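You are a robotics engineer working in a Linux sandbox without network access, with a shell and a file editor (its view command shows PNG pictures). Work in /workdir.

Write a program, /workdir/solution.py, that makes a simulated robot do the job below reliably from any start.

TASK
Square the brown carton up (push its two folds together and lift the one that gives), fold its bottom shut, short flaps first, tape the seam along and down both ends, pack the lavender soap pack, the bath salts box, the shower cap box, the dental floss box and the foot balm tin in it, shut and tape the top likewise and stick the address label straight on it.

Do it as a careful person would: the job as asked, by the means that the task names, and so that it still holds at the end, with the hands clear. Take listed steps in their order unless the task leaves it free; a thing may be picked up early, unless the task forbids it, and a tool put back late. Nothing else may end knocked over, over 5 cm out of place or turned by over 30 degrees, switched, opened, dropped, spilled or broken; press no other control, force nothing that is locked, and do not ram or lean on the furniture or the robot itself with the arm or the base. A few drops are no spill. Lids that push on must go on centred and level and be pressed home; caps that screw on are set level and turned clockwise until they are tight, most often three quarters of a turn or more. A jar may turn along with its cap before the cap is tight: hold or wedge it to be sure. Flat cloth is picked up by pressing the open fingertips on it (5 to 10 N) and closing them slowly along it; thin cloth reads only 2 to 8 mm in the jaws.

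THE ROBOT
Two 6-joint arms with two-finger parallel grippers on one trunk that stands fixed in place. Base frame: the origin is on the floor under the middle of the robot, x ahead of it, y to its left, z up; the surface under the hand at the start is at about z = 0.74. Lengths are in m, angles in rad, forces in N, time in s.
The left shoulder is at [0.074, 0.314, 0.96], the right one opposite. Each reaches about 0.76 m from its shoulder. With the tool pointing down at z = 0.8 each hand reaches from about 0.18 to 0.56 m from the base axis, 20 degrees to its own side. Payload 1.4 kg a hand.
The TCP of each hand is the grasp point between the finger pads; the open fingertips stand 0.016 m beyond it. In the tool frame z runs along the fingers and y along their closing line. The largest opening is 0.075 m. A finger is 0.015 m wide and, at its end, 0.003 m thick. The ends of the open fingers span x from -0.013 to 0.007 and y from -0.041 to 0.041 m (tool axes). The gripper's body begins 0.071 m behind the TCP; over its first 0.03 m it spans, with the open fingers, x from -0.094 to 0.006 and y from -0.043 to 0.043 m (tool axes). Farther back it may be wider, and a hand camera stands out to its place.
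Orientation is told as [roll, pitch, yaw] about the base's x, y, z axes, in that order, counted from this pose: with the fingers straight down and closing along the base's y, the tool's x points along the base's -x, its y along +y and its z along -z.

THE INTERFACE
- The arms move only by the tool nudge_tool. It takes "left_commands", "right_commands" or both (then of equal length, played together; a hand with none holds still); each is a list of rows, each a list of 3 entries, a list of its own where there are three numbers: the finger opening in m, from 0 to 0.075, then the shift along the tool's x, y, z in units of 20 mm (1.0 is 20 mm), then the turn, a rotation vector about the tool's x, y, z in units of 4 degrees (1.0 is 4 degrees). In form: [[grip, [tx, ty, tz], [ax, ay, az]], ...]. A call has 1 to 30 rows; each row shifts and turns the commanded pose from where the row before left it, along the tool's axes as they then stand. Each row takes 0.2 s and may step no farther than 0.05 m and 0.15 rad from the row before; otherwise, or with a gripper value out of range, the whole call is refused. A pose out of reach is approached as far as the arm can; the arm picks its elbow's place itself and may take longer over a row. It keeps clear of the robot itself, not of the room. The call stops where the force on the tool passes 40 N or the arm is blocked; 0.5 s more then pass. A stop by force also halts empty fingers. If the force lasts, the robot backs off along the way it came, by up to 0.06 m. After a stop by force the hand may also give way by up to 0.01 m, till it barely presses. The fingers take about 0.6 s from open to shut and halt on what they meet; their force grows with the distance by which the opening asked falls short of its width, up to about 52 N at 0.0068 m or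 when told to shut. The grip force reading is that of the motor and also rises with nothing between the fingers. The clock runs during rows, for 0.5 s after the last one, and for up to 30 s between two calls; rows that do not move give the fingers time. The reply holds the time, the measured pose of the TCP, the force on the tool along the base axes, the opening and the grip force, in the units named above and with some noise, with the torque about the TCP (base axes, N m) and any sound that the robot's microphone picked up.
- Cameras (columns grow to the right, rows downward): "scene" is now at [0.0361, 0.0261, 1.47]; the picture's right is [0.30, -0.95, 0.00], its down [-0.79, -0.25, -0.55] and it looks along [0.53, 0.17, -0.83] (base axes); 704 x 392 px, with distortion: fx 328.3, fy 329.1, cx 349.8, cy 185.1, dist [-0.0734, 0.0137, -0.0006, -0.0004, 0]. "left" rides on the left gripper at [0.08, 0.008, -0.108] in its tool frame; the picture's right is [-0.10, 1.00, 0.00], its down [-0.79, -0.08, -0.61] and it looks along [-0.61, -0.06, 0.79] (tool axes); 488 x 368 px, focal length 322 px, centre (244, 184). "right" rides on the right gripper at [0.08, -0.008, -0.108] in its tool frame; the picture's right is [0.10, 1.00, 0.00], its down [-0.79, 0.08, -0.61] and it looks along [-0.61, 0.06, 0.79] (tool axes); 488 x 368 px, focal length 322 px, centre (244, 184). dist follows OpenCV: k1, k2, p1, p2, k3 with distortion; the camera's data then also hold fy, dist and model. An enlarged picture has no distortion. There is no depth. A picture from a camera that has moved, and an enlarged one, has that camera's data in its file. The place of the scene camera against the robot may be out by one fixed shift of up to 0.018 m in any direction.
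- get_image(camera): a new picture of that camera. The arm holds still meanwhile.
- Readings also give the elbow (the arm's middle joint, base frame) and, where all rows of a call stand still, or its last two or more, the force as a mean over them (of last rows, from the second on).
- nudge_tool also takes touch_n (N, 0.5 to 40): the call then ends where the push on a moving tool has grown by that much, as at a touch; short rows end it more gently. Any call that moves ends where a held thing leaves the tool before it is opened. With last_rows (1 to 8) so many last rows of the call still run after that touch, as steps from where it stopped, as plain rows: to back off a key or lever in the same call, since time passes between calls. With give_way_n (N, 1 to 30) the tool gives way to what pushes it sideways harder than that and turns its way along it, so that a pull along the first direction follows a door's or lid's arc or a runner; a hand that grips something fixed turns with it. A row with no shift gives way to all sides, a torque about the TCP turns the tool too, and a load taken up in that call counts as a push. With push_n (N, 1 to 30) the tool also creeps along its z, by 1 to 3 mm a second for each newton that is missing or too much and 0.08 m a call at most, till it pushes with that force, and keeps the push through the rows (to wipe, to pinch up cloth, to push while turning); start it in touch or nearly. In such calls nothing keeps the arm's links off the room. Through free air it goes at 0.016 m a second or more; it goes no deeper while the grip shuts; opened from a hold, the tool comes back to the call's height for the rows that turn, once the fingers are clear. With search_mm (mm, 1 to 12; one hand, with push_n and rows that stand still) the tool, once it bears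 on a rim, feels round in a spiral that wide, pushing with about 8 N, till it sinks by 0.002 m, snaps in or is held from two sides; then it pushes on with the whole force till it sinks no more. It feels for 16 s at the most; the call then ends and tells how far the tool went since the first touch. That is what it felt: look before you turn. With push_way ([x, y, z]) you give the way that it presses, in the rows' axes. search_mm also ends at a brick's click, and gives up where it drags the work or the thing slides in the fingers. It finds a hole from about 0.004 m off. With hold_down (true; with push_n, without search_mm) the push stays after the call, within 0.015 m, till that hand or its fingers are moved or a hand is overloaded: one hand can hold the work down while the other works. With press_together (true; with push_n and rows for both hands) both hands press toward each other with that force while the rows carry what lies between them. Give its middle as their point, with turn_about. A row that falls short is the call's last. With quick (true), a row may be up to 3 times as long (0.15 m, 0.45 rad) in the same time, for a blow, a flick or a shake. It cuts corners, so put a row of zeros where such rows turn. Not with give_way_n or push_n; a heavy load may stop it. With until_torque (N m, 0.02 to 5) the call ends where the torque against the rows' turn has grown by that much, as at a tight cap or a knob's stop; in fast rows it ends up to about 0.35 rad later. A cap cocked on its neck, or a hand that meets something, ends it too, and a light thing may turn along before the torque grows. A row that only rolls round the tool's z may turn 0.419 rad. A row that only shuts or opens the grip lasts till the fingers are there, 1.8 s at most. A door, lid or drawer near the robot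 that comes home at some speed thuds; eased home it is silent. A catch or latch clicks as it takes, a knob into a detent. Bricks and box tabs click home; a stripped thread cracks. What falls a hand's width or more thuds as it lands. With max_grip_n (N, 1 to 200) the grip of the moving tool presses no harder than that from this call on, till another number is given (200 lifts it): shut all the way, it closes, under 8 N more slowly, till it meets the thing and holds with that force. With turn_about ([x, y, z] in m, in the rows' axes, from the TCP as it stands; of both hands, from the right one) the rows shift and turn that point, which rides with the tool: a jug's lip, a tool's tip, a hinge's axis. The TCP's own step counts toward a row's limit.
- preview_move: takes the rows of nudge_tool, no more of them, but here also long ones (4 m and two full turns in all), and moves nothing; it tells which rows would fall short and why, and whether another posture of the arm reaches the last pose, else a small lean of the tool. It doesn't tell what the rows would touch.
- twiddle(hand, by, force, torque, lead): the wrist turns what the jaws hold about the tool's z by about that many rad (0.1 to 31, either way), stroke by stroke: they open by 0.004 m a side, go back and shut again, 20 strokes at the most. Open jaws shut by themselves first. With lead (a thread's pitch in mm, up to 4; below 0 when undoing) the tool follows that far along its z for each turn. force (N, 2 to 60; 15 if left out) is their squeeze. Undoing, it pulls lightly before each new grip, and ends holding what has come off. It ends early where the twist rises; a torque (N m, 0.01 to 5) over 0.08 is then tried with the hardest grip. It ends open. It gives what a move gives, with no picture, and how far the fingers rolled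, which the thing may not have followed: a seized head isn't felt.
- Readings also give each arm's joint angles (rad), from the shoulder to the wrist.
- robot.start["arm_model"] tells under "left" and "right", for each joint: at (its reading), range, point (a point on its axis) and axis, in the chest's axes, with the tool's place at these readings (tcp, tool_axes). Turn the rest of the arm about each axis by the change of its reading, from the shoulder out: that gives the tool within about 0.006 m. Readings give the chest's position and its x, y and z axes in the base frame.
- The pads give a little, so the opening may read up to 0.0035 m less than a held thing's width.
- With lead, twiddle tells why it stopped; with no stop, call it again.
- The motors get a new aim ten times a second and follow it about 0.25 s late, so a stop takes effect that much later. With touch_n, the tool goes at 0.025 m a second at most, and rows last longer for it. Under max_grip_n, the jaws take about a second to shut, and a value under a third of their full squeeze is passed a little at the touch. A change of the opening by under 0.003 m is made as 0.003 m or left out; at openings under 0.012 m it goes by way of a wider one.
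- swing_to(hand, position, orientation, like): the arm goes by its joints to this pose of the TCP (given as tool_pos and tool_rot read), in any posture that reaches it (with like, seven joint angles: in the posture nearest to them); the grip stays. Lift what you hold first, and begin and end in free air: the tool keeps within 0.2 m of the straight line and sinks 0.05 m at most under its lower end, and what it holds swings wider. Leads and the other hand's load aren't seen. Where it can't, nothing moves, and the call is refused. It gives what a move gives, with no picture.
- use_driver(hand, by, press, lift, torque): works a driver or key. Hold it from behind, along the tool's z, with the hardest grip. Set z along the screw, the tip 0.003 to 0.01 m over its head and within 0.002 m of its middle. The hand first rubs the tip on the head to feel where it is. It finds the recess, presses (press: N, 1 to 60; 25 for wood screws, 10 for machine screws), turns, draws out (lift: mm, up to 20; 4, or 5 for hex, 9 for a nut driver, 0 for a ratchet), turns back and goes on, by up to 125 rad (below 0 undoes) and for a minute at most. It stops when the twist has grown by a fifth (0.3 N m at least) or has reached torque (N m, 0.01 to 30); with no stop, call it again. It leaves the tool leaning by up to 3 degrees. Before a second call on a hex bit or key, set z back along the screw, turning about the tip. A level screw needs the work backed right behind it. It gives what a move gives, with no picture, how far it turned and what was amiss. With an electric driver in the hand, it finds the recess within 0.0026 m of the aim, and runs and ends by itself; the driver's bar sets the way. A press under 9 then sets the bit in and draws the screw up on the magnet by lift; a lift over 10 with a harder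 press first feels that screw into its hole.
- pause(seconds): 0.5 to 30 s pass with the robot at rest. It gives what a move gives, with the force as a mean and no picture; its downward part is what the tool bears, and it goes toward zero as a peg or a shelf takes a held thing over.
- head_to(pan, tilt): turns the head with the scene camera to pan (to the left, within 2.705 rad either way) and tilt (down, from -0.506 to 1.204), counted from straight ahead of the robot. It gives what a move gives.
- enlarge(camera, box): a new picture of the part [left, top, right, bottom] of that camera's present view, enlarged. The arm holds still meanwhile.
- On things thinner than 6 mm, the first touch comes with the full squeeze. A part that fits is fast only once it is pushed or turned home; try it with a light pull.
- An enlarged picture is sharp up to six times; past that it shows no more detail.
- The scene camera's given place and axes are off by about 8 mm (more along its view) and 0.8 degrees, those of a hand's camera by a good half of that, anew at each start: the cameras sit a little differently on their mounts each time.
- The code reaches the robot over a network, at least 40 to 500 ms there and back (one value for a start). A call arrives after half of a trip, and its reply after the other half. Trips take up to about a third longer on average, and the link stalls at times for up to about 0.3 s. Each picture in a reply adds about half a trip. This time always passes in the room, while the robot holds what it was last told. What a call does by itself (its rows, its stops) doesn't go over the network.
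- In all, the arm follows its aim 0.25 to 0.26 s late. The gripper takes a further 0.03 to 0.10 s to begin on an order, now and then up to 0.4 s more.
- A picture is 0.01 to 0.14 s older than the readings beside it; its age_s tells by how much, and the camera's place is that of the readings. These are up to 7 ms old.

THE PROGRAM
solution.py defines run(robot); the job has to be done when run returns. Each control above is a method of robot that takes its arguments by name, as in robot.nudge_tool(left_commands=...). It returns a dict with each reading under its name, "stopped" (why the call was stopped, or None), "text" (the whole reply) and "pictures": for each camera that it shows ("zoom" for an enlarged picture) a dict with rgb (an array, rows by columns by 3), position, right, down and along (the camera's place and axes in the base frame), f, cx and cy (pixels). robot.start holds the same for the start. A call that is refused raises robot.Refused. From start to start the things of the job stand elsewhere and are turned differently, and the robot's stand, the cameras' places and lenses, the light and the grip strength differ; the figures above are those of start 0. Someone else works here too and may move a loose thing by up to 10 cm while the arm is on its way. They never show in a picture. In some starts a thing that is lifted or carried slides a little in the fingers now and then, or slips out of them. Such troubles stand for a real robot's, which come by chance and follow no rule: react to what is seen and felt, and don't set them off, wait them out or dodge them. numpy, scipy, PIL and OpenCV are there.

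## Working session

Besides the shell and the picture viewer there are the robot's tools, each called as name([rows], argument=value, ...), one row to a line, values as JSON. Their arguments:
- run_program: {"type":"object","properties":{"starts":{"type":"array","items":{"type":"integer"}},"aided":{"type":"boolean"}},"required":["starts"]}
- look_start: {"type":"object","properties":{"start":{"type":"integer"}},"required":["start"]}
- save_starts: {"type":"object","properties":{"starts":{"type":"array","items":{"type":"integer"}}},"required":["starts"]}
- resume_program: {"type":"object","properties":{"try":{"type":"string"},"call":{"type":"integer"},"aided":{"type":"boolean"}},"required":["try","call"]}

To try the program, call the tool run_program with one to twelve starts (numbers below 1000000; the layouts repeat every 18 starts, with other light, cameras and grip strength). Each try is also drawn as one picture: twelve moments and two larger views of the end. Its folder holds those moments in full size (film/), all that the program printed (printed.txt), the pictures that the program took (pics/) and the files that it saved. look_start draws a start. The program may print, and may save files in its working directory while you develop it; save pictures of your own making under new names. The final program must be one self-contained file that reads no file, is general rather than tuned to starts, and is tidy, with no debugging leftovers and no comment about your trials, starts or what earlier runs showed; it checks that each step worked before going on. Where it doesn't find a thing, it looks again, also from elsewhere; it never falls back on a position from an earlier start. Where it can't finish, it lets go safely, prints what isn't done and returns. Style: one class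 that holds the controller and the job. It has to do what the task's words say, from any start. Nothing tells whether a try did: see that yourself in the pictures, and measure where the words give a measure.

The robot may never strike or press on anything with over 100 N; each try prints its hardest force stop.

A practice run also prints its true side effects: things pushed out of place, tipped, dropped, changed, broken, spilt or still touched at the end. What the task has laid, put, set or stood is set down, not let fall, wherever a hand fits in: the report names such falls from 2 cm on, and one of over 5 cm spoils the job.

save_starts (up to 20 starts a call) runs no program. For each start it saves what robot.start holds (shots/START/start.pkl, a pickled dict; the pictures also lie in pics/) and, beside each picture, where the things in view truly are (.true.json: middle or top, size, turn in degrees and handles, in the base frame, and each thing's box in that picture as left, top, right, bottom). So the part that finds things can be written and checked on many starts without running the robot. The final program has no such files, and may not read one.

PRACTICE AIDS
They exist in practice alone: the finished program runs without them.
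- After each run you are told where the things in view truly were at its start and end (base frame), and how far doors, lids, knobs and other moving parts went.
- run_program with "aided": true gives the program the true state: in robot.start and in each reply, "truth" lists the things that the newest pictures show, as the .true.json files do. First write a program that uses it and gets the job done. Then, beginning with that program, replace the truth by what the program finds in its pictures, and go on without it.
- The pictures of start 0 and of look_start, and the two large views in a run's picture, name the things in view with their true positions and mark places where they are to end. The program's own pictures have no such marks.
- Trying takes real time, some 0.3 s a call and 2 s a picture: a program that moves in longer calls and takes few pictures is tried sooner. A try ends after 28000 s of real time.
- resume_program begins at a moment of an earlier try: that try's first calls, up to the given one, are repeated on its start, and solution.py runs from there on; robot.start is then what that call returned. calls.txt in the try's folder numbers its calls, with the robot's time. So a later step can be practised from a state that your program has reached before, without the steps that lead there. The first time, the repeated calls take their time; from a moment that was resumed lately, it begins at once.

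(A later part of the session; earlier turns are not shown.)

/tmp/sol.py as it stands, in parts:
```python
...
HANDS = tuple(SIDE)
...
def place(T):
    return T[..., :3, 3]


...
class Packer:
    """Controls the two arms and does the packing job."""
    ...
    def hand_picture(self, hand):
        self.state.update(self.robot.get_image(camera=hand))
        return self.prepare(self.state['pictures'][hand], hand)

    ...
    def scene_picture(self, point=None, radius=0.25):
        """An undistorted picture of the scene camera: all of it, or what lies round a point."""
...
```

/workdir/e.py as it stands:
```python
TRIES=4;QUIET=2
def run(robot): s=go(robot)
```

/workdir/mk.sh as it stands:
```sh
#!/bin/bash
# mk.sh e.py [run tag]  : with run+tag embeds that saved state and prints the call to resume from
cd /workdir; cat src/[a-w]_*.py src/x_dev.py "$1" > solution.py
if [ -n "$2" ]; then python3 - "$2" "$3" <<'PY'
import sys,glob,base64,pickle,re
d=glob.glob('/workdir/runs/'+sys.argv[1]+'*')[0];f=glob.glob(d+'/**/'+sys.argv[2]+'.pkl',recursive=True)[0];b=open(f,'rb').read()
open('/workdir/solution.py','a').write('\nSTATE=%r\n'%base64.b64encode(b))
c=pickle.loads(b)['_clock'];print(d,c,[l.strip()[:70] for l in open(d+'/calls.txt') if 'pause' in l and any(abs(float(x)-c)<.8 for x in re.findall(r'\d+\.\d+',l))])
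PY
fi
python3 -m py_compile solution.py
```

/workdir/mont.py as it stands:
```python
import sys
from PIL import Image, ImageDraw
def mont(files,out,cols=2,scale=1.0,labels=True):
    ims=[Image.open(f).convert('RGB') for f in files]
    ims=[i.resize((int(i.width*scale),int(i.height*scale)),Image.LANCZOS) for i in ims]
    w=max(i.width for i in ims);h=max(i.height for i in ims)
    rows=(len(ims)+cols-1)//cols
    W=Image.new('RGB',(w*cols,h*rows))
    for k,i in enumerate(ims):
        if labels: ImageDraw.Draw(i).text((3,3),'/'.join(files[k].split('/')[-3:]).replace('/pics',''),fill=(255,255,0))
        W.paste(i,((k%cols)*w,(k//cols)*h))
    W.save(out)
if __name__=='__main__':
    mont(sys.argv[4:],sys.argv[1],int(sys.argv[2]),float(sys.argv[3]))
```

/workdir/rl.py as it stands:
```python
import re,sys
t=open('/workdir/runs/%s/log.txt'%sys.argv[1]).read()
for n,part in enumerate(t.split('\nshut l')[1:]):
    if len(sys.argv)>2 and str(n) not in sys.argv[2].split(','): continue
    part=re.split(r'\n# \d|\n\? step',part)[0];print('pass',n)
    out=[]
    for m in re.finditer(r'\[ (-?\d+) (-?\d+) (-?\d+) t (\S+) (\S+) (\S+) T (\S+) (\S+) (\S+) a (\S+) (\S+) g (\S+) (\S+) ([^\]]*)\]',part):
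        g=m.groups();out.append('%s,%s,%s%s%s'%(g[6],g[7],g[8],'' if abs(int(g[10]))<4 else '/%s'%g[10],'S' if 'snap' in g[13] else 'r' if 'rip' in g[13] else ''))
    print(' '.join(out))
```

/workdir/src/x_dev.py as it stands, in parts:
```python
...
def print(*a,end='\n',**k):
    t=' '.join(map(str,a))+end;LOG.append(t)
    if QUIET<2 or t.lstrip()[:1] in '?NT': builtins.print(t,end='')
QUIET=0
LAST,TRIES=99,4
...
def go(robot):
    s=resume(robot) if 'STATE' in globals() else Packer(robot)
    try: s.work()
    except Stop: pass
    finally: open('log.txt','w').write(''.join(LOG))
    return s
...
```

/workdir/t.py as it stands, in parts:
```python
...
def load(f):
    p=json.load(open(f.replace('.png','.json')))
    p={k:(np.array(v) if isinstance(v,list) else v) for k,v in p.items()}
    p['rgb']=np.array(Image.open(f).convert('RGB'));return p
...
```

View /workdir/v/a.png

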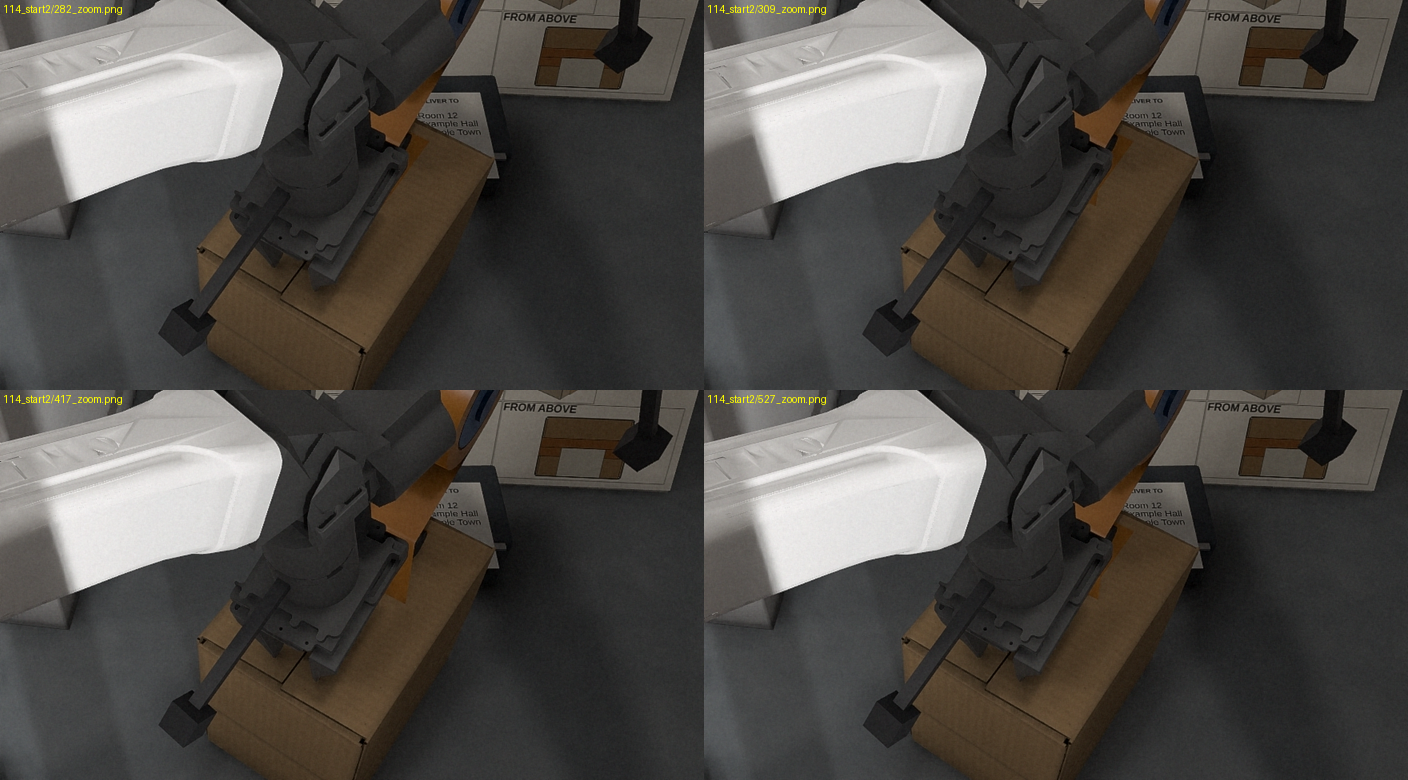

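```bash
cd /workdir && cat > e_t.py <<'E'
TRIES=1;QUIET=2;LAST=6
old=Packer.roll
def roll(s,seam,point,*a):
    old(s,seam,point,*a);n=s.__dict__['nr']=s.__dict__.get('nr',-1)+1
    if point[2]<-.045 and n<1 or abs(point[0]-.08)<1e-6 or abs(point[0]+.08)<1e-6 or abs(point[2]+.018)<1e-6:
        for h in HANDS: s.hand_picture(h)
        s.scene_picture(place(seam),.2);s.scene_picture()
Packer.roll=roll
def run(robot): go(robot)
E
./mk.sh e_t.py 110_start2 s6
```

```text
/workdir/runs/110_start2 385.5 ['179 385.5 s pause']
```

resume_program(try="110_start2", call=179, aided=true)

```text
start 2: the program ran to its end; ended at 595 s after 132 calls; force stops 0; side effects: none; picture: runs/115_start2/film.png
truly, at the start (base frame, m): brown carton middle [0.298, 0.084, 0.742], turned -95.0 degrees; lavender soap pack middle [0.351, 0.502, 0.754], turned 3.0 degrees; brown carton inside top [0.253, 0.088, 0.818], turned -95.0 degrees; bath salts box middle [0.31, 0.286, 0.759], turned -138.0 degrees; shower cap box middle [0.334, 0.407, 0.751], turned -97.0 degrees; dental floss box middle [0.434, 0.345, 0.75], turned 90.0 degrees; foot balm tin middle [0.254, 0.429, 0.752], turned 131.0 degrees; brown carton left wall middle [0.3, 0.119, 0.748], turned to 2.0 degrees (shut 90.0, open 0.0); brown carton back wall middle [0.286, -0.065, 0.751], turned to 178.0 degrees (shut 90.0, open 0.0); brown carton front bottom flap middle [0.209, 0.092, 0.742], turned to 0.0 degrees (shut 90.0, open 0.0); brown carton left bottom flap middle [0.216, 0.126, 0.748], turned to 0.0 degrees (shut 90.0, open 0.0); brown carton back bottom flap middle [0.197, -0.058, 0.751], turned to 0.0 degrees (shut 90.0, open 0.0); brown carton front top flap middle [0.386, 0.077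, 0.742], turned to 0.0 degrees (shut 90.0, open 0.0); brown carton left top flap middle [0.385, 0.113, 0.748], turned to 0.0 degrees (shut 90.0, open 0.0); brown carton back top flap middle [0.374, -0.072, 0.751], turned to 0.0 degrees (shut 90.0, open 0.0); blue tape gun middle [0.399, -0.349, 0.769], turned 28.0 degrees
truly, at the end (base frame, m): brown carton middle [0.505, 0.041, 0.866], turned 162.0 degrees; lavender soap pack middle [0.351, 0.502, 0.754], turned 3.0 degrees; brown carton inside top [0.482, -0.032, 0.911], turned 162.0 degrees; bath salts box middle [0.31, 0.286, 0.759], turned -138.0 degrees; shower cap box middle [0.334, 0.407, 0.751], turned -97.0 degrees; dental floss box middle [0.434, 0.345, 0.75], turned 90.0 degrees; foot balm tin middle [0.254, 0.429, 0.752], turned 131.0 degrees; address label middle [0.635, -0.138, 0.815], turned -82.0 degrees; blue tape gun middle [0.365, -0.361, 0.769], turned 35.0 degrees; wall lamp plug middle [0.498, 0.662, 1.122], turned -90.0 degrees; brown carton back wall middle [0.453, -0.103, 0.866], turned to 92.1 degrees (shut 90.0, open 0.0); brown carton back bottom flap middle [0.465, -0.067, 0.917], turned to 90.3 degrees (shut 90.0, open 0.0); brown carton back top flap middle [0.453, -0.103, 0.778], turned to 1.1 degrees (shut 90.0, open 0.0); wall lamp cord middle [0.495, 0.596, 1.343]; brown carton right bottom flap middle [0.409, -0.01, 0.913], turned to 90.6 degrees (shut 90.0, open 0.0)
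truly, parts that move: brown carton left wall turns from 90 (shut) to 0 (open) degrees: 2 at the start, 2 to 88.2 on the way, 88.1 at the end; brown carton back wall turns from 90 (shut) to 0 (open) degrees: 178 at the start, 91.8 to 178 on the way, 92.1 at the end; brown carton front bottom flap turns from 90 (shut) to 0 (open) degrees: 0 at the start, 0 to 90.4 on the way, 90.4 at the end; brown carton left bottom flap turns from 90 (shut) to 0 (open) degrees: 0 at the start, 0 to 93.2 on the way, 93.1 at the end; brown carton back bottom flap turns from 90 (shut) to 0 (open) degrees: 0 at the start, 0 to 90.4 on the way, 90.3 at the end; brown carton front top flap turns from 90 (shut) to 0 (open) degrees: 0 at the start, 0 to 1.5 on the way, 0.7 at the end; brown carton left top flap turns from 90 (shut) to 0 (open) degrees: 0 at the start, -0.2 to 0 on the way, -0.2 at the end; brown carton back top flap turns from 90 (shut) to 0 (open) degrees: 0 at the start, 0 to 1.1 on the way, 1.1 at the end
```

```bash
cd /workdir && python3 rl.py 115_start2; ls runs/115_start2/pics/*.png | sed 's/.*\///' | tr '\n' ' '
```

```text
pass 0
125,-3,-59 124,-2,-51 123,0,-50 122,-1,-49 123,0,-50r 123,-2,-50 121,-4,-42 122,-4,-28r 122,-5,-18 122,-3,-16r 123,-4,-17 122,-2,-13 122,-2,-10 122,-1,-2 123,-2,-2 123,-2,0 121,-2,0 115,-4,9 99,5,12 103,3,13 107,-3,14 105,-2,15 100,-1,13 98,-1,15 99,1,13 100,-1,13r 98,-1,13 98,0,13 99,0,13 99,1,12 96,2,13 86,2,13r 73,1,13 67,1,12r 51,0,12r 41,-1,12 28,-1,13r 14,0,13r 4,1,13 -7,-1,13r -19,-3,12 -27,-2,13r -41,-3,12r -52,-1,11 -60,0,12r -72,1,12 -83,1,13r -86,0,12 -91,2,12 -95,3,12r -99,2,13 -104,3,12 -109,3,12 -111,2,12 -130,-2,-6 -130,-5,-13 -129,-4,-17 -130,-3,-19 -129,1,-18r -127,6,-15 -129,8,-29r -129,9,-44r -128,7,-57 -131,6,-61 -131,8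,-62S -130,9,-62 -132,10,-62 -133,15,-60 -144,21,-60 -160,19,-63 -170,17,-61
220_left.png 229_zoom.png 232_right.png 237_left.png 240_zoom.png 241_left.png 246_zoom.png 249_left.png 250_right.png 251_zoom.png 252_zoom.png 260_left.png 261_right.png 262_zoom.png 263_zoom.png 289_left.png 290_right.png 291_zoom.png 292_zoom.png 312_left.png 313_right.png 314_zoom.png 315_zoom.png 354_zoom.png 355_zoom.png 
```

```bash
cd /workdir/runs/115_start2/pics && python3 ../../../mont.py ../../../v/a.png 4 0.72 249_left.png 260_left.png 289_left.png 312_left.png 250_right.png 261_right.png 290_right.png 313_right.png; python3 ../../../mont.py ../../../v/b.png 2 0.9 251_zoom.png 314_zoom.png
```

```text
(no output)
```

View /workdir/v/a.png

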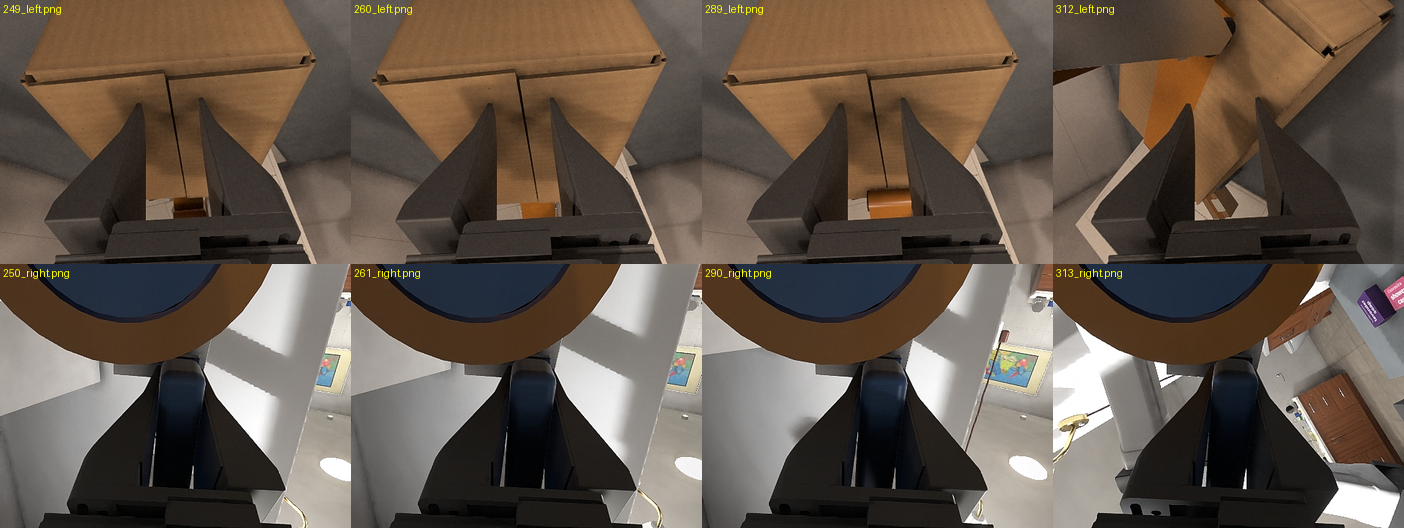

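View /workdir/v/b.png

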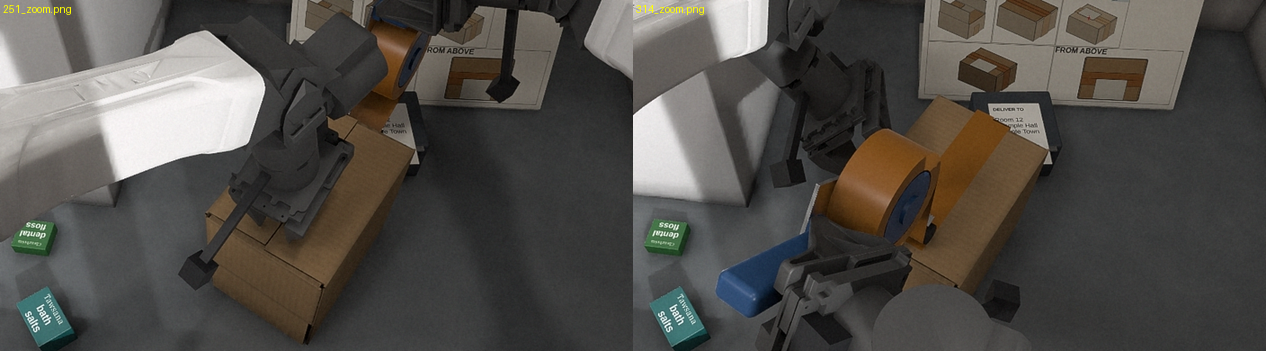

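```bash
cd /workdir && cat > /tmp/rl2.py <<'E'
import re,sys
for run,ns in [('110_start41',[1]),('110_start53',[0,1]),('110_start14',[0]),('110_start2',[0]),('102_start13',[0]),('102_start16',[0])]:
  t=open('/workdir/runs/%s/log.txt'%run).read()
  for n,part in enumerate(t.split('\nshut l')[1:]):
    if n not in ns: continue
    part=re.split(r'\n# \d|\n\? step',part)[0];print(run,'pass',n,part[:75])
    out=[]
    for m in re.finditer(r'\[ (-?\d+) (-?\d+) (-?\d+) t (\S+) (\S+) (\S+) ([^\]]*)\]|MOVED ([^\]]*\])',part):
        g=m.groups();out.append('M'+g[7][6:].replace(' ','') if g[7] else '%s,%s(%s),%s%s'%(g[0],g[1],g[4],g[2],'S' if 'snap' in g[6] else 'r' if 'rip' in g[6] else ''))
    print('   ',' '.join(out[:36 if '41' not in run and n+len(run)!=11 else 44]))
E
python3 /tmp/rl2.py
```

```text
110_start41 pass 1 [-77,-4,46]F[-3,0,18]w35.0 r[192,-292,30]F[1,1,-2]w21.8 C[409,-256,792]y133
    140,0(2),-51 130,-1(3),-51 128,0(3),-51 127,0(3),-50 126,0(3),-50 124,0(3),-51 124,-1(3),-43 125,-1(3),-35 125,-1(4),-27 126,1(4),-18 125,0(4),-17 126,-1(4),-14 127,0(4),-8 127,0(4),-4 127,0(4),-1 127,0(4),4 123,1(4),11 113,3(4),18 93,-2(2),19 87,2(3),18 87,4(2),18 88,3(-1),18 89,3(-2),18 86,1(-4),18 76,-3(-5),18 65,-3(-3),18 42,-1(-2),18 27,0(-1),19 13,-2(-1),18 1,-2(-1),18 -9,0(1),18 -21,1(1),17 -36,0(0),16 -45,-1(0),16 -57,-1(1),16 -68,-1(2),16 -77,-5(2),16 -79,-7(6),16 -82,-9(10),17 -85,-10(15),18 -89,-12(21),18 -91,-11(28),19 -99,-12(35),20 -145,29(40),-2
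110_start53 pass 0 [92,2,48]F[1,0,19]w34.5 r[-267,154,-45]F[0,1,-1]w21.9 C[455,-200,866]y130t9
    139,0(2),-51 129,-1(2),-51 128,0(2),-50 126,-1(3),-51 125,0(3),-51r 124,-1(3),-51 124,-2(3),-43 123,-1(4),-35r 124,-1(5),-29 125,0(6),-19r 125,1(5),-14 125,2(5),-10 124,0(4),-9 124,0(4),-5 120,0(4),3r 119,0(4),6 91,3(4),10 87,0(2),10 87,0(2),9r 86,0(2),9 86,0(3),9 83,0(3),9 70,0(3),9r 54,1(2),9 36,0(1),9 22,0(1),9 13,-1(2),9 1,-1(2),9 -11,-1(2),10 -22,-1(3),9 -34,-1(3),10 -43,0(4),9S -55,-1(4),9 -66,-2(4),9 -79,-2(5),8 -83,-1(6),8 -85,-3(7),8 -88,-4(9),9 -92,-6(12),8 -97,-5(15),8 -104,-3(18),9 -131,14(20),-1 -137,11(13),-3 -131,-1(7),-5
110_start53 pass 1 [104,5,49]F[4,1,21]w34.5 r[-261,160,-45]F[0,1,-1]w21.9 LBF=95.2 
[ 137 -1 -
    137,-1(1),-52 128,-1(2),-50 127,0(2),-49 126,0(2),-50 125,0(2),-49r 124,0(2),-50 124,0(2),-42 124,-1(2),-37r 124,-1(2),-28 125,-1(3),-23 126,-1(4),-14 126,0(4),-12 126,0(4),-7 125,2(4),-4 119,2(3),5 88,-1(2),8 86,1(2),8 86,0(2),8S 86,0(2),8 85,-1(2),7 81,0(2),8 63,-1(2),8r 45,0(3),8r 33,-1(3),8r 21,-1(3),8r 8,-2(4),8 -3,-1(5),8r -13,-1(5),8r -24,-1(6),9 -34,-1(6),8r -45,-1(7),8 -56,0(8),8r -68,0(8),8r -79,0(8),8 -87,2(8),8r -90,2(7),8
110_start14 pass 0 [73,-1,47]F[3,0,17]w34.8 r[-235,328,-47]F[0,1,-1]w21.8 C[478,-137,866]y145t
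    139,0(1),-53 127,0(1),-50 126,0(1),-50 124,1(1),-50 123,0(1),-51r 121,0(1),-52 121,-1(1),-43 121,-1(2),-33r 121,-1(2),-28 122,-2(3),-21r 123,-1(4),-15 123,-1(5),-14 123,0(5),-7 121,1(5),-1 117,4(5),3 115,3(3),5 88,0(1),10 82,2(1),9 82,1(0),8S 84,1(-1),7 84,1(-2),6 82,-1(-2),6 79,-3(-1),7 68,-1(0),7r 42,0(1),7r 23,-3(1),7 13,-1(3),7r 3,-1(3),7 -10,0(4),6r -23,-1(4),6r -33,-1(4),6 -44,-1(5),6r -56,0(6),6r -66,-1(6),5 -78,1(6),5r -83,0(6),5 -89,2(6),5 -96,2(5),5 -99,2(3),5 -103,1(2),5 -108,1(1),5 -110,0(1),5 -121,2(1),-1 -124,2(-1),-6
110_start2 pass 0 [75,-1,50]F[2,0,18]w34.6 r[-39,404,-41]F[-1,-1,-3]w21.9 C[500,58,866]y155t9
    136,-3(2),-62 131,0(4),-50 130,0(4),-49 128,0(4),-49 127,0(4),-50 126,0(4),-50 125,0(4),-45r 125,-1(4),-34r 125,-2(5),-22 126,-2(6),-21 128,0(7),-15 127,0(7),-14 127,1(7),-5 126,1(7),-3 125,2(6),2 125,3(5),4 120,2(3),9 121,2(2),11 95,5(1),16 89,0(-2),15S 89,-1(-2),15 88,-1(-1),14 89,-2(-1),13 87,-1(0),13 74,2(1),13r 60,2(-1),13r 37,-1(-2),14r 28,-1(-1),14 12,-1(-1),14r 0,-1(0),14r -12,-1(0),14 -21,-1(1),13r -34,-1(1),13r -43,0(2),13 -58,-2(2),13r -67,-1(3),12
102_start13 pass 0 [59,1,48]F[3,0,18]w34.6 r[-201,378,-42]F[0,0,0]w21.8 LBF=94.4 RBF=94.2 
!op
    138,-1(1),-57 127,1(2),-51 125,1(1),-51 124,-1(1),-51 122,-1(2),-50 121,-1(2),-50 121,-1(3),-44 121,-1(3),-37r 121,-1(4),-27r 122,-2(4),-20 123,-1(5),-14 123,0(6),-13 123,1(6),-7 122,2(6),-2 122,1(5),0 121,0(4),2 121,1(4),10 118,2(4),14 114,1(3),19 86,3(2),23 80,2(0),22S 80,2(-1),22 83,2(-2),20 83,1(-3),19 81,0(-3),19 76,-2(-3),19 55,-3(-2),19r 33,-1(0),18r 16,-1(0),17r 3,-2(1),16 -12,-1(2),15r -21,-1(3),15 -34,-1(3),14r -44,0(4),13r -56,-1(4),12 -67,-1(5),11r -82,-2(6),10r -84,-1(7),9 -91,1(7),9 -96,4(6),10 -101,2(4),9 -103,1(3),10 -106,0(2),10 -109,0(2),10
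102_start16 pass 0 [64,2,47]F[2,1,17]w34.6 r[-133,390,-44]F[0,-1,-1]w21.8 C[529,-98,866]y146t9
    137,0(3),-56 132,-1(3),-51 131,1(4),-51 129,1(3),-50 128,1(3),-49 126,1(2),-50 126,-2(1),-44r 127,-4(2),-34r 128,-2(5),-23 129,-2(6),-21 130,0(7),-14 130,0(7),-14 130,0(7),-6 129,1(7),-3 128,3(7),2 125,4(5),5 121,2(2),10 97,-2(1),14 90,2(2),13S 90,1(1),12 91,0(1),12 90,0(1),11 89,0(1),12 76,0(1),12r 62,0(1),12r 39,-1(1),13r 27,0(1),13r 16,0(1),13 1,-1(2),14r -10,-1(2),14 -20,0(3),14r -35,-1(3),14r -45,-1(4),14 -55,-1(4),13r -67,1(5),14 -81,0(4),14r -85,1(4),15 -91,2(3),16r -94,2(2),16 -99,1(1),16 -102,0(0),16 -107,-1(0),16 -110,-1(0),16 -123,1(1),0
```

```bash
cd /workdir/runs/115_start2/pics && python3 - <<'E'
import cv2,numpy as np
o=[cv2.resize(cv2.imread(f+'_left.png')[225:325,180:320],None,fx=2.5,fy=2.5,interpolation=cv2.INTER_CUBIC)[::-1,::-1] for f in('241','249','260','289')]
cv2.imwrite('/workdir/v/a.png',np.hstack(o))
E
cd /workdir; sed -n 1,44p src/c_vision.py; sed -n 57,112p src/c_vision.py; grep -n "^def colours" -A14 src/a_head.py;  grep -n "^def sample" -A8 src/a_head.py; grep -n "^def project" -A8 src/a_head.py
```

```text
    # ---------------------------------------------------------------- pictures

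    def camera_of(self, picture, errors=None):
        """Where a picture's camera truly was, given the errors of the joints and of the mounts."""
        errors, hand = self.errors if errors is None else errors, picture['hand']
        if hand is None:
            T = picture['given']
            return pose(T[:3, 3] + errors['scene'][:3], from_rotvec(errors['scene'][3:]) @ T[:3, :3])
        return forward(hand, picture['joints'] + errors[hand][..., :6]) @ picture['given'] @ pose(errors[hand][..., 6:9], from_rotvec(errors[hand][..., 9:]))

    def prepare(self, raw, hand):
        picture = {key: raw[key] for key in ('f', 'cx', 'cy')}
        rgb = balanced(raw['rgb'])
        picture.update(rgb=rgb, hand=hand, given=camera_pose(raw), card=card_map(rgb), warm=rgb[..., 0] - rgb[..., 2])
        if hand:
            picture['joints'] = self.joints(hand) - self.errors[hand][:6]
            picture['given'] = inv(self.read_pose(hand)) @ picture['given']
        picture['pose'] = self.camera_of(picture)
        clear = np.pad(np.ones(np.array(rgb.shape[:2]) - 2, np.float32), 1)
        for arm in HANDS:
            centres, radii = arm_balls(arm, self.joints(arm), self.state[arm + '_grip_width'], self.held[arm])
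            seen = apply(inv(picture['pose']), centres)
            margin = np.where(seen[:, 2] < 0.2, 0.008 - 0.9 * radii, 0.005) if arm == hand else 0.009
            sizes = (radii + margin) * np.linalg.norm(seen, axis=1) / seen[:, 2] ** 2
            discs = project(picture, centres)[:, None] + picture['f'] * sizes[:, None, None] * ring(0, 0, 0, 1, 12)[:, :2]
            for group in LIMBS[5 * (arm == hand):] + [[i] for i in range(LIMBS[-1][-1] + 1, len(radii))]:
                group = [i for i in group if seen[i, 2] > max(radii[i], 0.45 * np.linalg.norm(seen[i]))]
                if group:
                    hull = cv2.convexHull(np.clip(discs[group].reshape(-1, 2), -9999, 9999).astype(np.int32))
                    cv2.fillConvexPoly(clear, hull, 0)
        if hand is None:
            cv2.fillConvexPoly(clear, cv2.convexHull(project(picture, corners_of([PLATE])).astype(np.int32)), 0)
        picture['clear'] = clear
        return picture

    def hand_picture(self, hand):
        self.state.update(self.robot.get_image(camera=hand))
        return self.prepare(self.state['pictures'][hand], hand)

    def turn_head(self, pan):
        self.state.update(self.robot.head_to(pan=float(pan), tilt=1.0))
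        raw = self.robot.get_image(camera='scene')['pictures']['scene']
        self.overview = self.prepare(raw, None)

    def fit_outline(self, pictures, model, x, spread, reaches, cameras=None, first=None):
        """Fits x so that the outline of the blocks model(x) lies on the edges of card in the pictures.

        spread is the expected error of x; first may be a better x to begin with.
        Gives x and, for each picture, the share of the outline that was found.
        """
        guess, spread = np.array(x, float), np.array(spread, float)
        scaled, shares = ((guess if first is None else first) - guess) / spread, [0] * len(pictures)

        def views(x):
            return [{**p, 'pose': cameras(p, x)} for p in pictures] if cameras else pictures

        for reach in reaches:
            x = guess + scaled * spread
            blocks, found = model(x), []
            for k, picture in enumerate(views(x)):
                numbers, points, normals, pixels = outline(picture, blocks)
                offsets, good = find_edges(picture, pixels, normals, reach)
                visible = sample(picture['clear'], pixels[:, None] + normals[:, None] * vec(-4, 4)[:, None]).min(1)
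                shares[k] = (good & (np.abs(offsets) < 2)).sum() / max((visible > 0.99).sum(), 20)
                found.append([a[good] for a in (numbers, points, normals, pixels + normals * offsets[:, None])])
            width = max(1.0, reach / 4)

            def residuals(scaled):
                x = guess + scaled * spread
                frames, parts = np.array([T for T, _ in model(x)]), [scaled]
                for picture, (numbers, points, normals, targets) in zip(views(x), found):
                    world = np.einsum('nij,nj->ni', frames[numbers, :3, :3], points) + frames[numbers, :3, 3]
                    miss = ((project(picture, world) - targets) * normals).sum(1) / width
                    parts.append(0.4 * np.sign(miss) * np.sqrt(np.log1p(miss ** 2)))
                return np.concatenate(parts)

            scaled = least_squares(residuals, scaled, max_nfev=8, diff_step=None).x
        return guess + scaled * spread, shares

    def survey(self, pictures, shift=(0.01, 0.01, 0), turn=(0, 0, 4), shear=0, flaps=0, reaches=(20, 12, 6, 3, 3)):
        """Corrects the carton's place, turn (base axes), shear and flaps, each known to within the given spread.

        Gives for each picture the share of the carton's outline that it shows.
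        """
        spread = np.r_[shift, turn, shear, (np.zeros((2, 4)) + flaps).ravel()]
        free, known = spread > 0, np.r_[np.zeros(6), self.shear, self.flaps.ravel()]

        def state(x):
            full = known.copy()
            full[free] = x
            frame = pose(place(self.carton) + full[:3], from_rotvec(full[3:6] * DEG) @ self.carton[:3, :3])
            return frame, full[6], full[7:].reshape(2, 4)

        def model(x):
            frame, *shape = state(x)
            return placed(frame, carton_panels(*shape))

        x, shares = self.fit_outline(pictures, model, known[free], spread[free], reaches)
        self.carton, self.shear, self.flaps = state(x)
        print('!survey', r1(place(self.carton)), r1([yaw_of(self.carton), self.shear], 1), r1(self.flaps, 1), r1(shares, 100),'front',r1(place(self.carton@wall_frame(self.shear,0)@moved(0,-CARD/2,0))))
559:def colours(rgb):
560-    """Hue, saturation and brightness, all from the logarithms of the three channels."""
561-    r, g, b = np.moveaxis(np.log(cv2.GaussianBlur(rgb, (0, 0), 0.7) + 3), -1, 0)
562-    tint = r - (g + b) / 2 + 0.866j * (g - b)
563-    return np.angle(tint, deg=True), np.abs(tint), (r + g + b) / 3
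564-
565-
566-def fit_hull(picture, pixels, shape):
567-    """The pose on the table at which a convex shape covers some pixels, the misfit, and the share in plain view."""
568-    top, eye, ways = TABLE + shape[:, 2].max(), place(picture['pose']), ring(0, 0, 0, 1, 48)
569-    reach = on_level(picture, pixels, top) @ ways.T
570-    ends = pixels[reach.argmax(0)]
571-    outward = unit(project(picture, on_level(picture, ends, top) + 0.002 * ways) - ends)
572-    plain = sample(picture['clear'], ends[:, None] + outward[:, None] * vec(2, 4)[:, None]).min(1) > 0.99
573-    spots = np.tile(np.r_[on_level(picture, pixels, top).mean(0)[:2], 0], (360, 1))
608:def sample(image, pixels, outside=0):
609-    pixels = np.asarray(pixels, np.float32)
610-    return cv2.remap(image, pixels[..., 0], pixels[..., 1], cv2.INTER_LINEAR, borderValue=[outside] * 4)
611-
612-
613-def silhouette(picture, blocks, scale=1):
614-    mask = np.zeros(np.array(picture['rgb'].shape[:2]) * scale, np.uint8)
615-    for T, half in blocks:
616-        corners = (project(picture, apply(T, CORNERS * half)) + 0.5) * scale - 0.5
591:def project(picture, points):
592-    """Pixels (0 is the middle of the first one) of points in the base frame."""
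593-    p = apply(inv(picture['pose']), points)
594-    x, y = (p[..., i] / np.maximum(p[..., 2], 0.01) for i in (0, 1))
595-    return np.stack([picture['cx'] + picture['f'] * x, picture['cy'] + picture['f'] * y], -1) - 0.5
596-
597-
598-def rays(picture, pixels):
599-    d = (np.asarray(pixels, float) + 0.5 - (picture['cx'], picture['cy'])) / picture['f']
```

View /workdir/v/a.png

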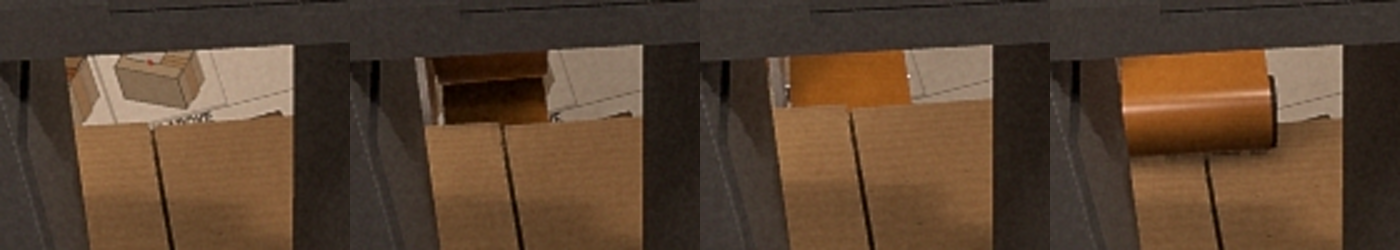

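```bash
cd /workdir && python3 - <<'E'
import re,glob,cv2,numpy as np,json,os
out=[]
for d in sorted(glob.glob('runs/110_*')):
    t=open(d+'/log.txt').read()
    tl=[]
    for m in re.finditer(r'\nshut l',t):
        h=re.findall(r'!here \[([^\]]*)\]',t[:m.start()])[-1].split();tl.append((round(float(h[6])*1000),round(float(h[7]))))
    print(d[14:],tl,end='; ')
E
grep -n "def commanded_gap" -A8 src/a_head.py; grep -n "def rough_errors" -A22 src/c_vision.py; grep -n "^POSTURE_ERRORS" src/a_head.py; head -c 600 runs/115_start2/pics/241_left.json; grep -n "get_image" runs/110_start9/calls.txt | head -3
```

```text
14 [(-58, 39), (-44, 39)]; 233:def commanded_gap(left, left_push, right, right_push):
234-    """The least gap between the arms as they are commanded in order to push. The robot refuses to let it close."""
235-    balls = []
236-    for hand, poses, push in (('left', left, left_push), ('right', right, right_push)):
237-        q = inverse(hand, poses)[0]
238-        balls += arm_balls(hand, q + bend_for(hand, q, push), 0.03)
239-    return ball_gap(*balls).min(-1)
240-
241-
157:    def rough_errors(self, pictures, spread):
158-        """The further joint errors with which the carton's outline best parts card from the rest in a hand's pictures."""
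159-        hand, panels, views = pictures[0]['hand'], self.panels(), []
160-        for picture in pictures:
161-            numbers, points, normals, _ = outline(picture, panels, 0.008)
162-            points = np.array([apply(panels[number][0], point) for number, point in zip(numbers, points)]).reshape(-1, 3)
163-            views.append((picture, np.where(picture['clear'] > 0, picture['card'], np.nan), points, normals))
164-
165-        def rating(*errors):
166-            errors, total = np.hstack(errors), 0
167-            for picture, card, points, normals in views:
168-                camera = self.camera_of(picture, {hand: self.errors[hand] + np.pad(errors, ((0, 0), (0, 6)))})
169-                pixels = project({**picture, 'pose': camera}, points)
170-                steps = [sample(card, pixels - gap * normals, np.nan) - sample(card, pixels + gap * normals, np.nan)
171-                         for gap in (3, 8, 20)]
172-                total += np.nansum(steps, (0, 2)) / (np.isfinite(steps).sum((0, 2)) + 30)
173-            return total - 0.015 * ((errors / spread) ** 2).sum(1)
174-
175-        return self.search(rating, np.outer(spread, (-3, 3)))[0]
176-
177-    def calibrate(self):
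178-        """Finds the errors of the joints and of the cameras from pictures of the flat carton. Tells whether they agree."""
179-        middle, panels = place(self.carton), carton_panels(FLAT)
29:POSTURE_ERRORS = np.array([0.014, 0.012, 0.016, 0.025, 0.025, 0.02])
{"position": [0.278, 0.0555, 1.0065], "right": [0.5165, 0.8563, 0.0058], "down": [0.4269, -0.2633, 0.8651], "along": [0.7423, -0.4443, -0.5015], "f": 321.6, "cx": 244.0, "cy": 184.0, "age_s": 0.046}6:6 8.8 s get_image
9:9 11.1 s get_image
13:13 17.9 s get_imageTraceback (most recent call last):
  File "<stdin>", line 7, in <module>
IndexError: list index out of range
```

```bash
cd /workdir && python3 - <<'E'
import re,glob,cv2,numpy as np,json,os
ims=[]
for d in sorted(glob.glob('runs/110_*')):
    for f in sorted(glob.glob(d+'/pics/*_left.json')):
        j=json.load(open(f));im=None
        if j['along'][2]>-.62 and abs(j['right'][2])<.15 and j['along'][0]>0 and j['along'][1]<0 and .86<j['position'][2]<1.03:
            im=cv2.imread(f[:-4]+'png');g=im[300:304].astype(int).sum(2).mean(0)
            tilt=np.degrees(np.arccos(-j['along'][2]))-37.6
            top=.921 if j['position'][2]>.935 else .847
            ims.append((tilt,d[14:],os.path.basename(f)[:-10],j['position'][2],im))
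ims.sort(key=lambda a:a[0]);print([(round(a[0]),a[1],a[2],round(a[3]*1e3)) for a in ims])
sel=[a for a in ims if abs(a[3]-(.919+.124*np.cos(np.radians(a[0]))-.08*np.sin(np.radians(a[0]))))<.02 or abs(a[3]-(.845+.124*np.cos(np.radians(a[0]))-.08*np.sin(np.radians(a[0]))))<.02]
o=[]
for a in sel[:12]:
    im=cv2.resize(a[4][110:330,130:360][::-1,::-1],None,fx=1,fy=1);im=np.ascontiguousarray(im);cv2.putText(im,'%d %s'%(a[0],a[1]),(5,15),0,.5,(0,255,255));o.append(im)
o+=[o[0]*0]*(12-len(o));cv2.imwrite('v/a.png',np.vstack([np.hstack(o[:6]),np.hstack(o[6:])]))
E
```

```text
[(17, '39', '421', 924), (18, '37', '492', 927), (18, '36', '647', 939), (18, '36', '460', 925), (20, '43', '371', 924), (20, '37', '579', 914), (20, '36', '642', 1021), (21, '40', '475', 918), (22, '36', '397', 918), (23, '15', '678', 933), (24, '15', '020', 984), (24, '14', '017', 984), (24, '15', '674', 1013), (25, '39', '225', 998), (25, '39', '409', 1024), (26, '2', '238', 999), (26, '36', '493', 901), (26, '15', '561', 903), (26, '53', '683', 897), (27, '39', '585', 918), (27, '2', '502', 901), (28, '53', '837', 908), (28, '9', '607', 916), (28, '15', '288', 1000), (28, '2', '488', 902), (28, '14', '380', 907), (29, '43', '573', 919), (29, '39', '581', 998), (30, '41', '701', 913), (30, '2', '655', 916), (31, '36', '266', 989), (31, '37', '599', 889), (31, '43', '569', 1000), (31, '40', '495', 889), (31, '46', '243', 997), (32, '53', '833', 985), (32, '9', '603', 995), (32, '2', '403', 897), (32, '43', '238', 984), (32, '53', '336', 972), (33, '41', '602', 905), (33, '40', '266', 984), (33, '2', '651', 995), (33, '37', '566', 884), (34, '41', '697', 992), (34, '15', '522', 882), (35, '40', '629', 902), (35, '14', '464', 883), (37, '41', '598', 986), (38, '36', '417', 890), (38, '14', '444', 876), (39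, '43', '421', 997), (39, '40', '625', 981), (40, '14', '596', 900), (40, '41', '235', 964), (40, '37', '360', 961), (40, '14', '237', 975), (41, '15', '496', 998), (41, '37', '739', 884), (42, '15', '542', 866), (42, '9', '239', 953), (44, '14', '592', 981), (45, '37', '735', 962), (63, '41', '137', 1006), (76, '15', '175', 937), (77, '36', '174', 937)]
```

View /workdir/v/a.png

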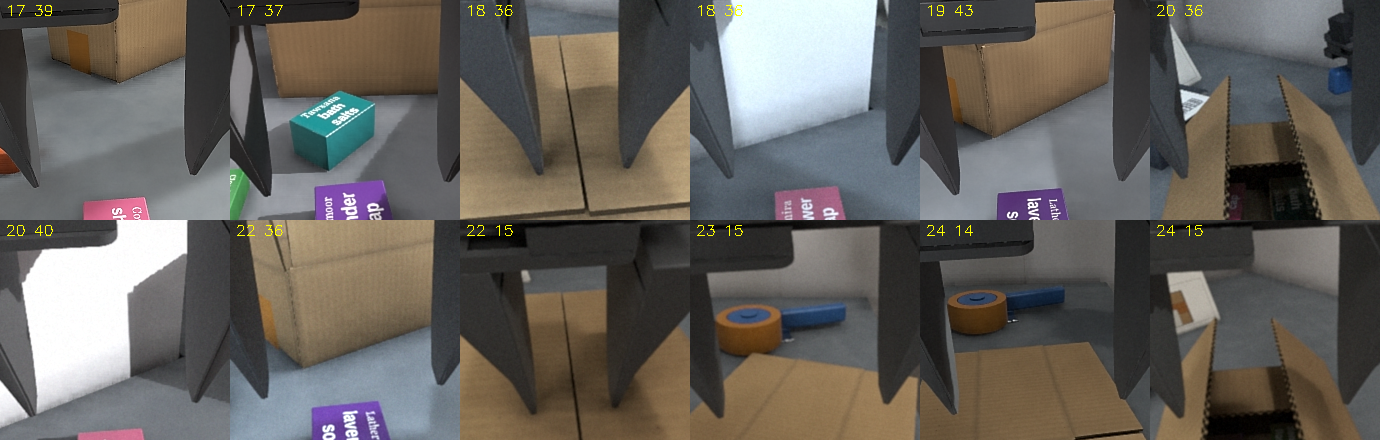

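```bash
cd /workdir && python3 - <<'E'
import cv2,numpy as np
o=[]
for t,s,n in [(40,'14','596'),(41,'37','739'),(42,'9','239'),(40,'41','235'),(35,'40','629'),(40,'37','360')]:
    im=np.ascontiguousarray(cv2.imread(f'runs/110_start{s}/pics/{n}_left.png')[110:330,130:360][::-1,::-1]);cv2.putText(im,'%d %s'%(t,s),(5,15),0,.5,(0,255,255));o.append(im)
cv2.imwrite('v/a.png',np.hstack(o))
E
```

```text
(no output)
```

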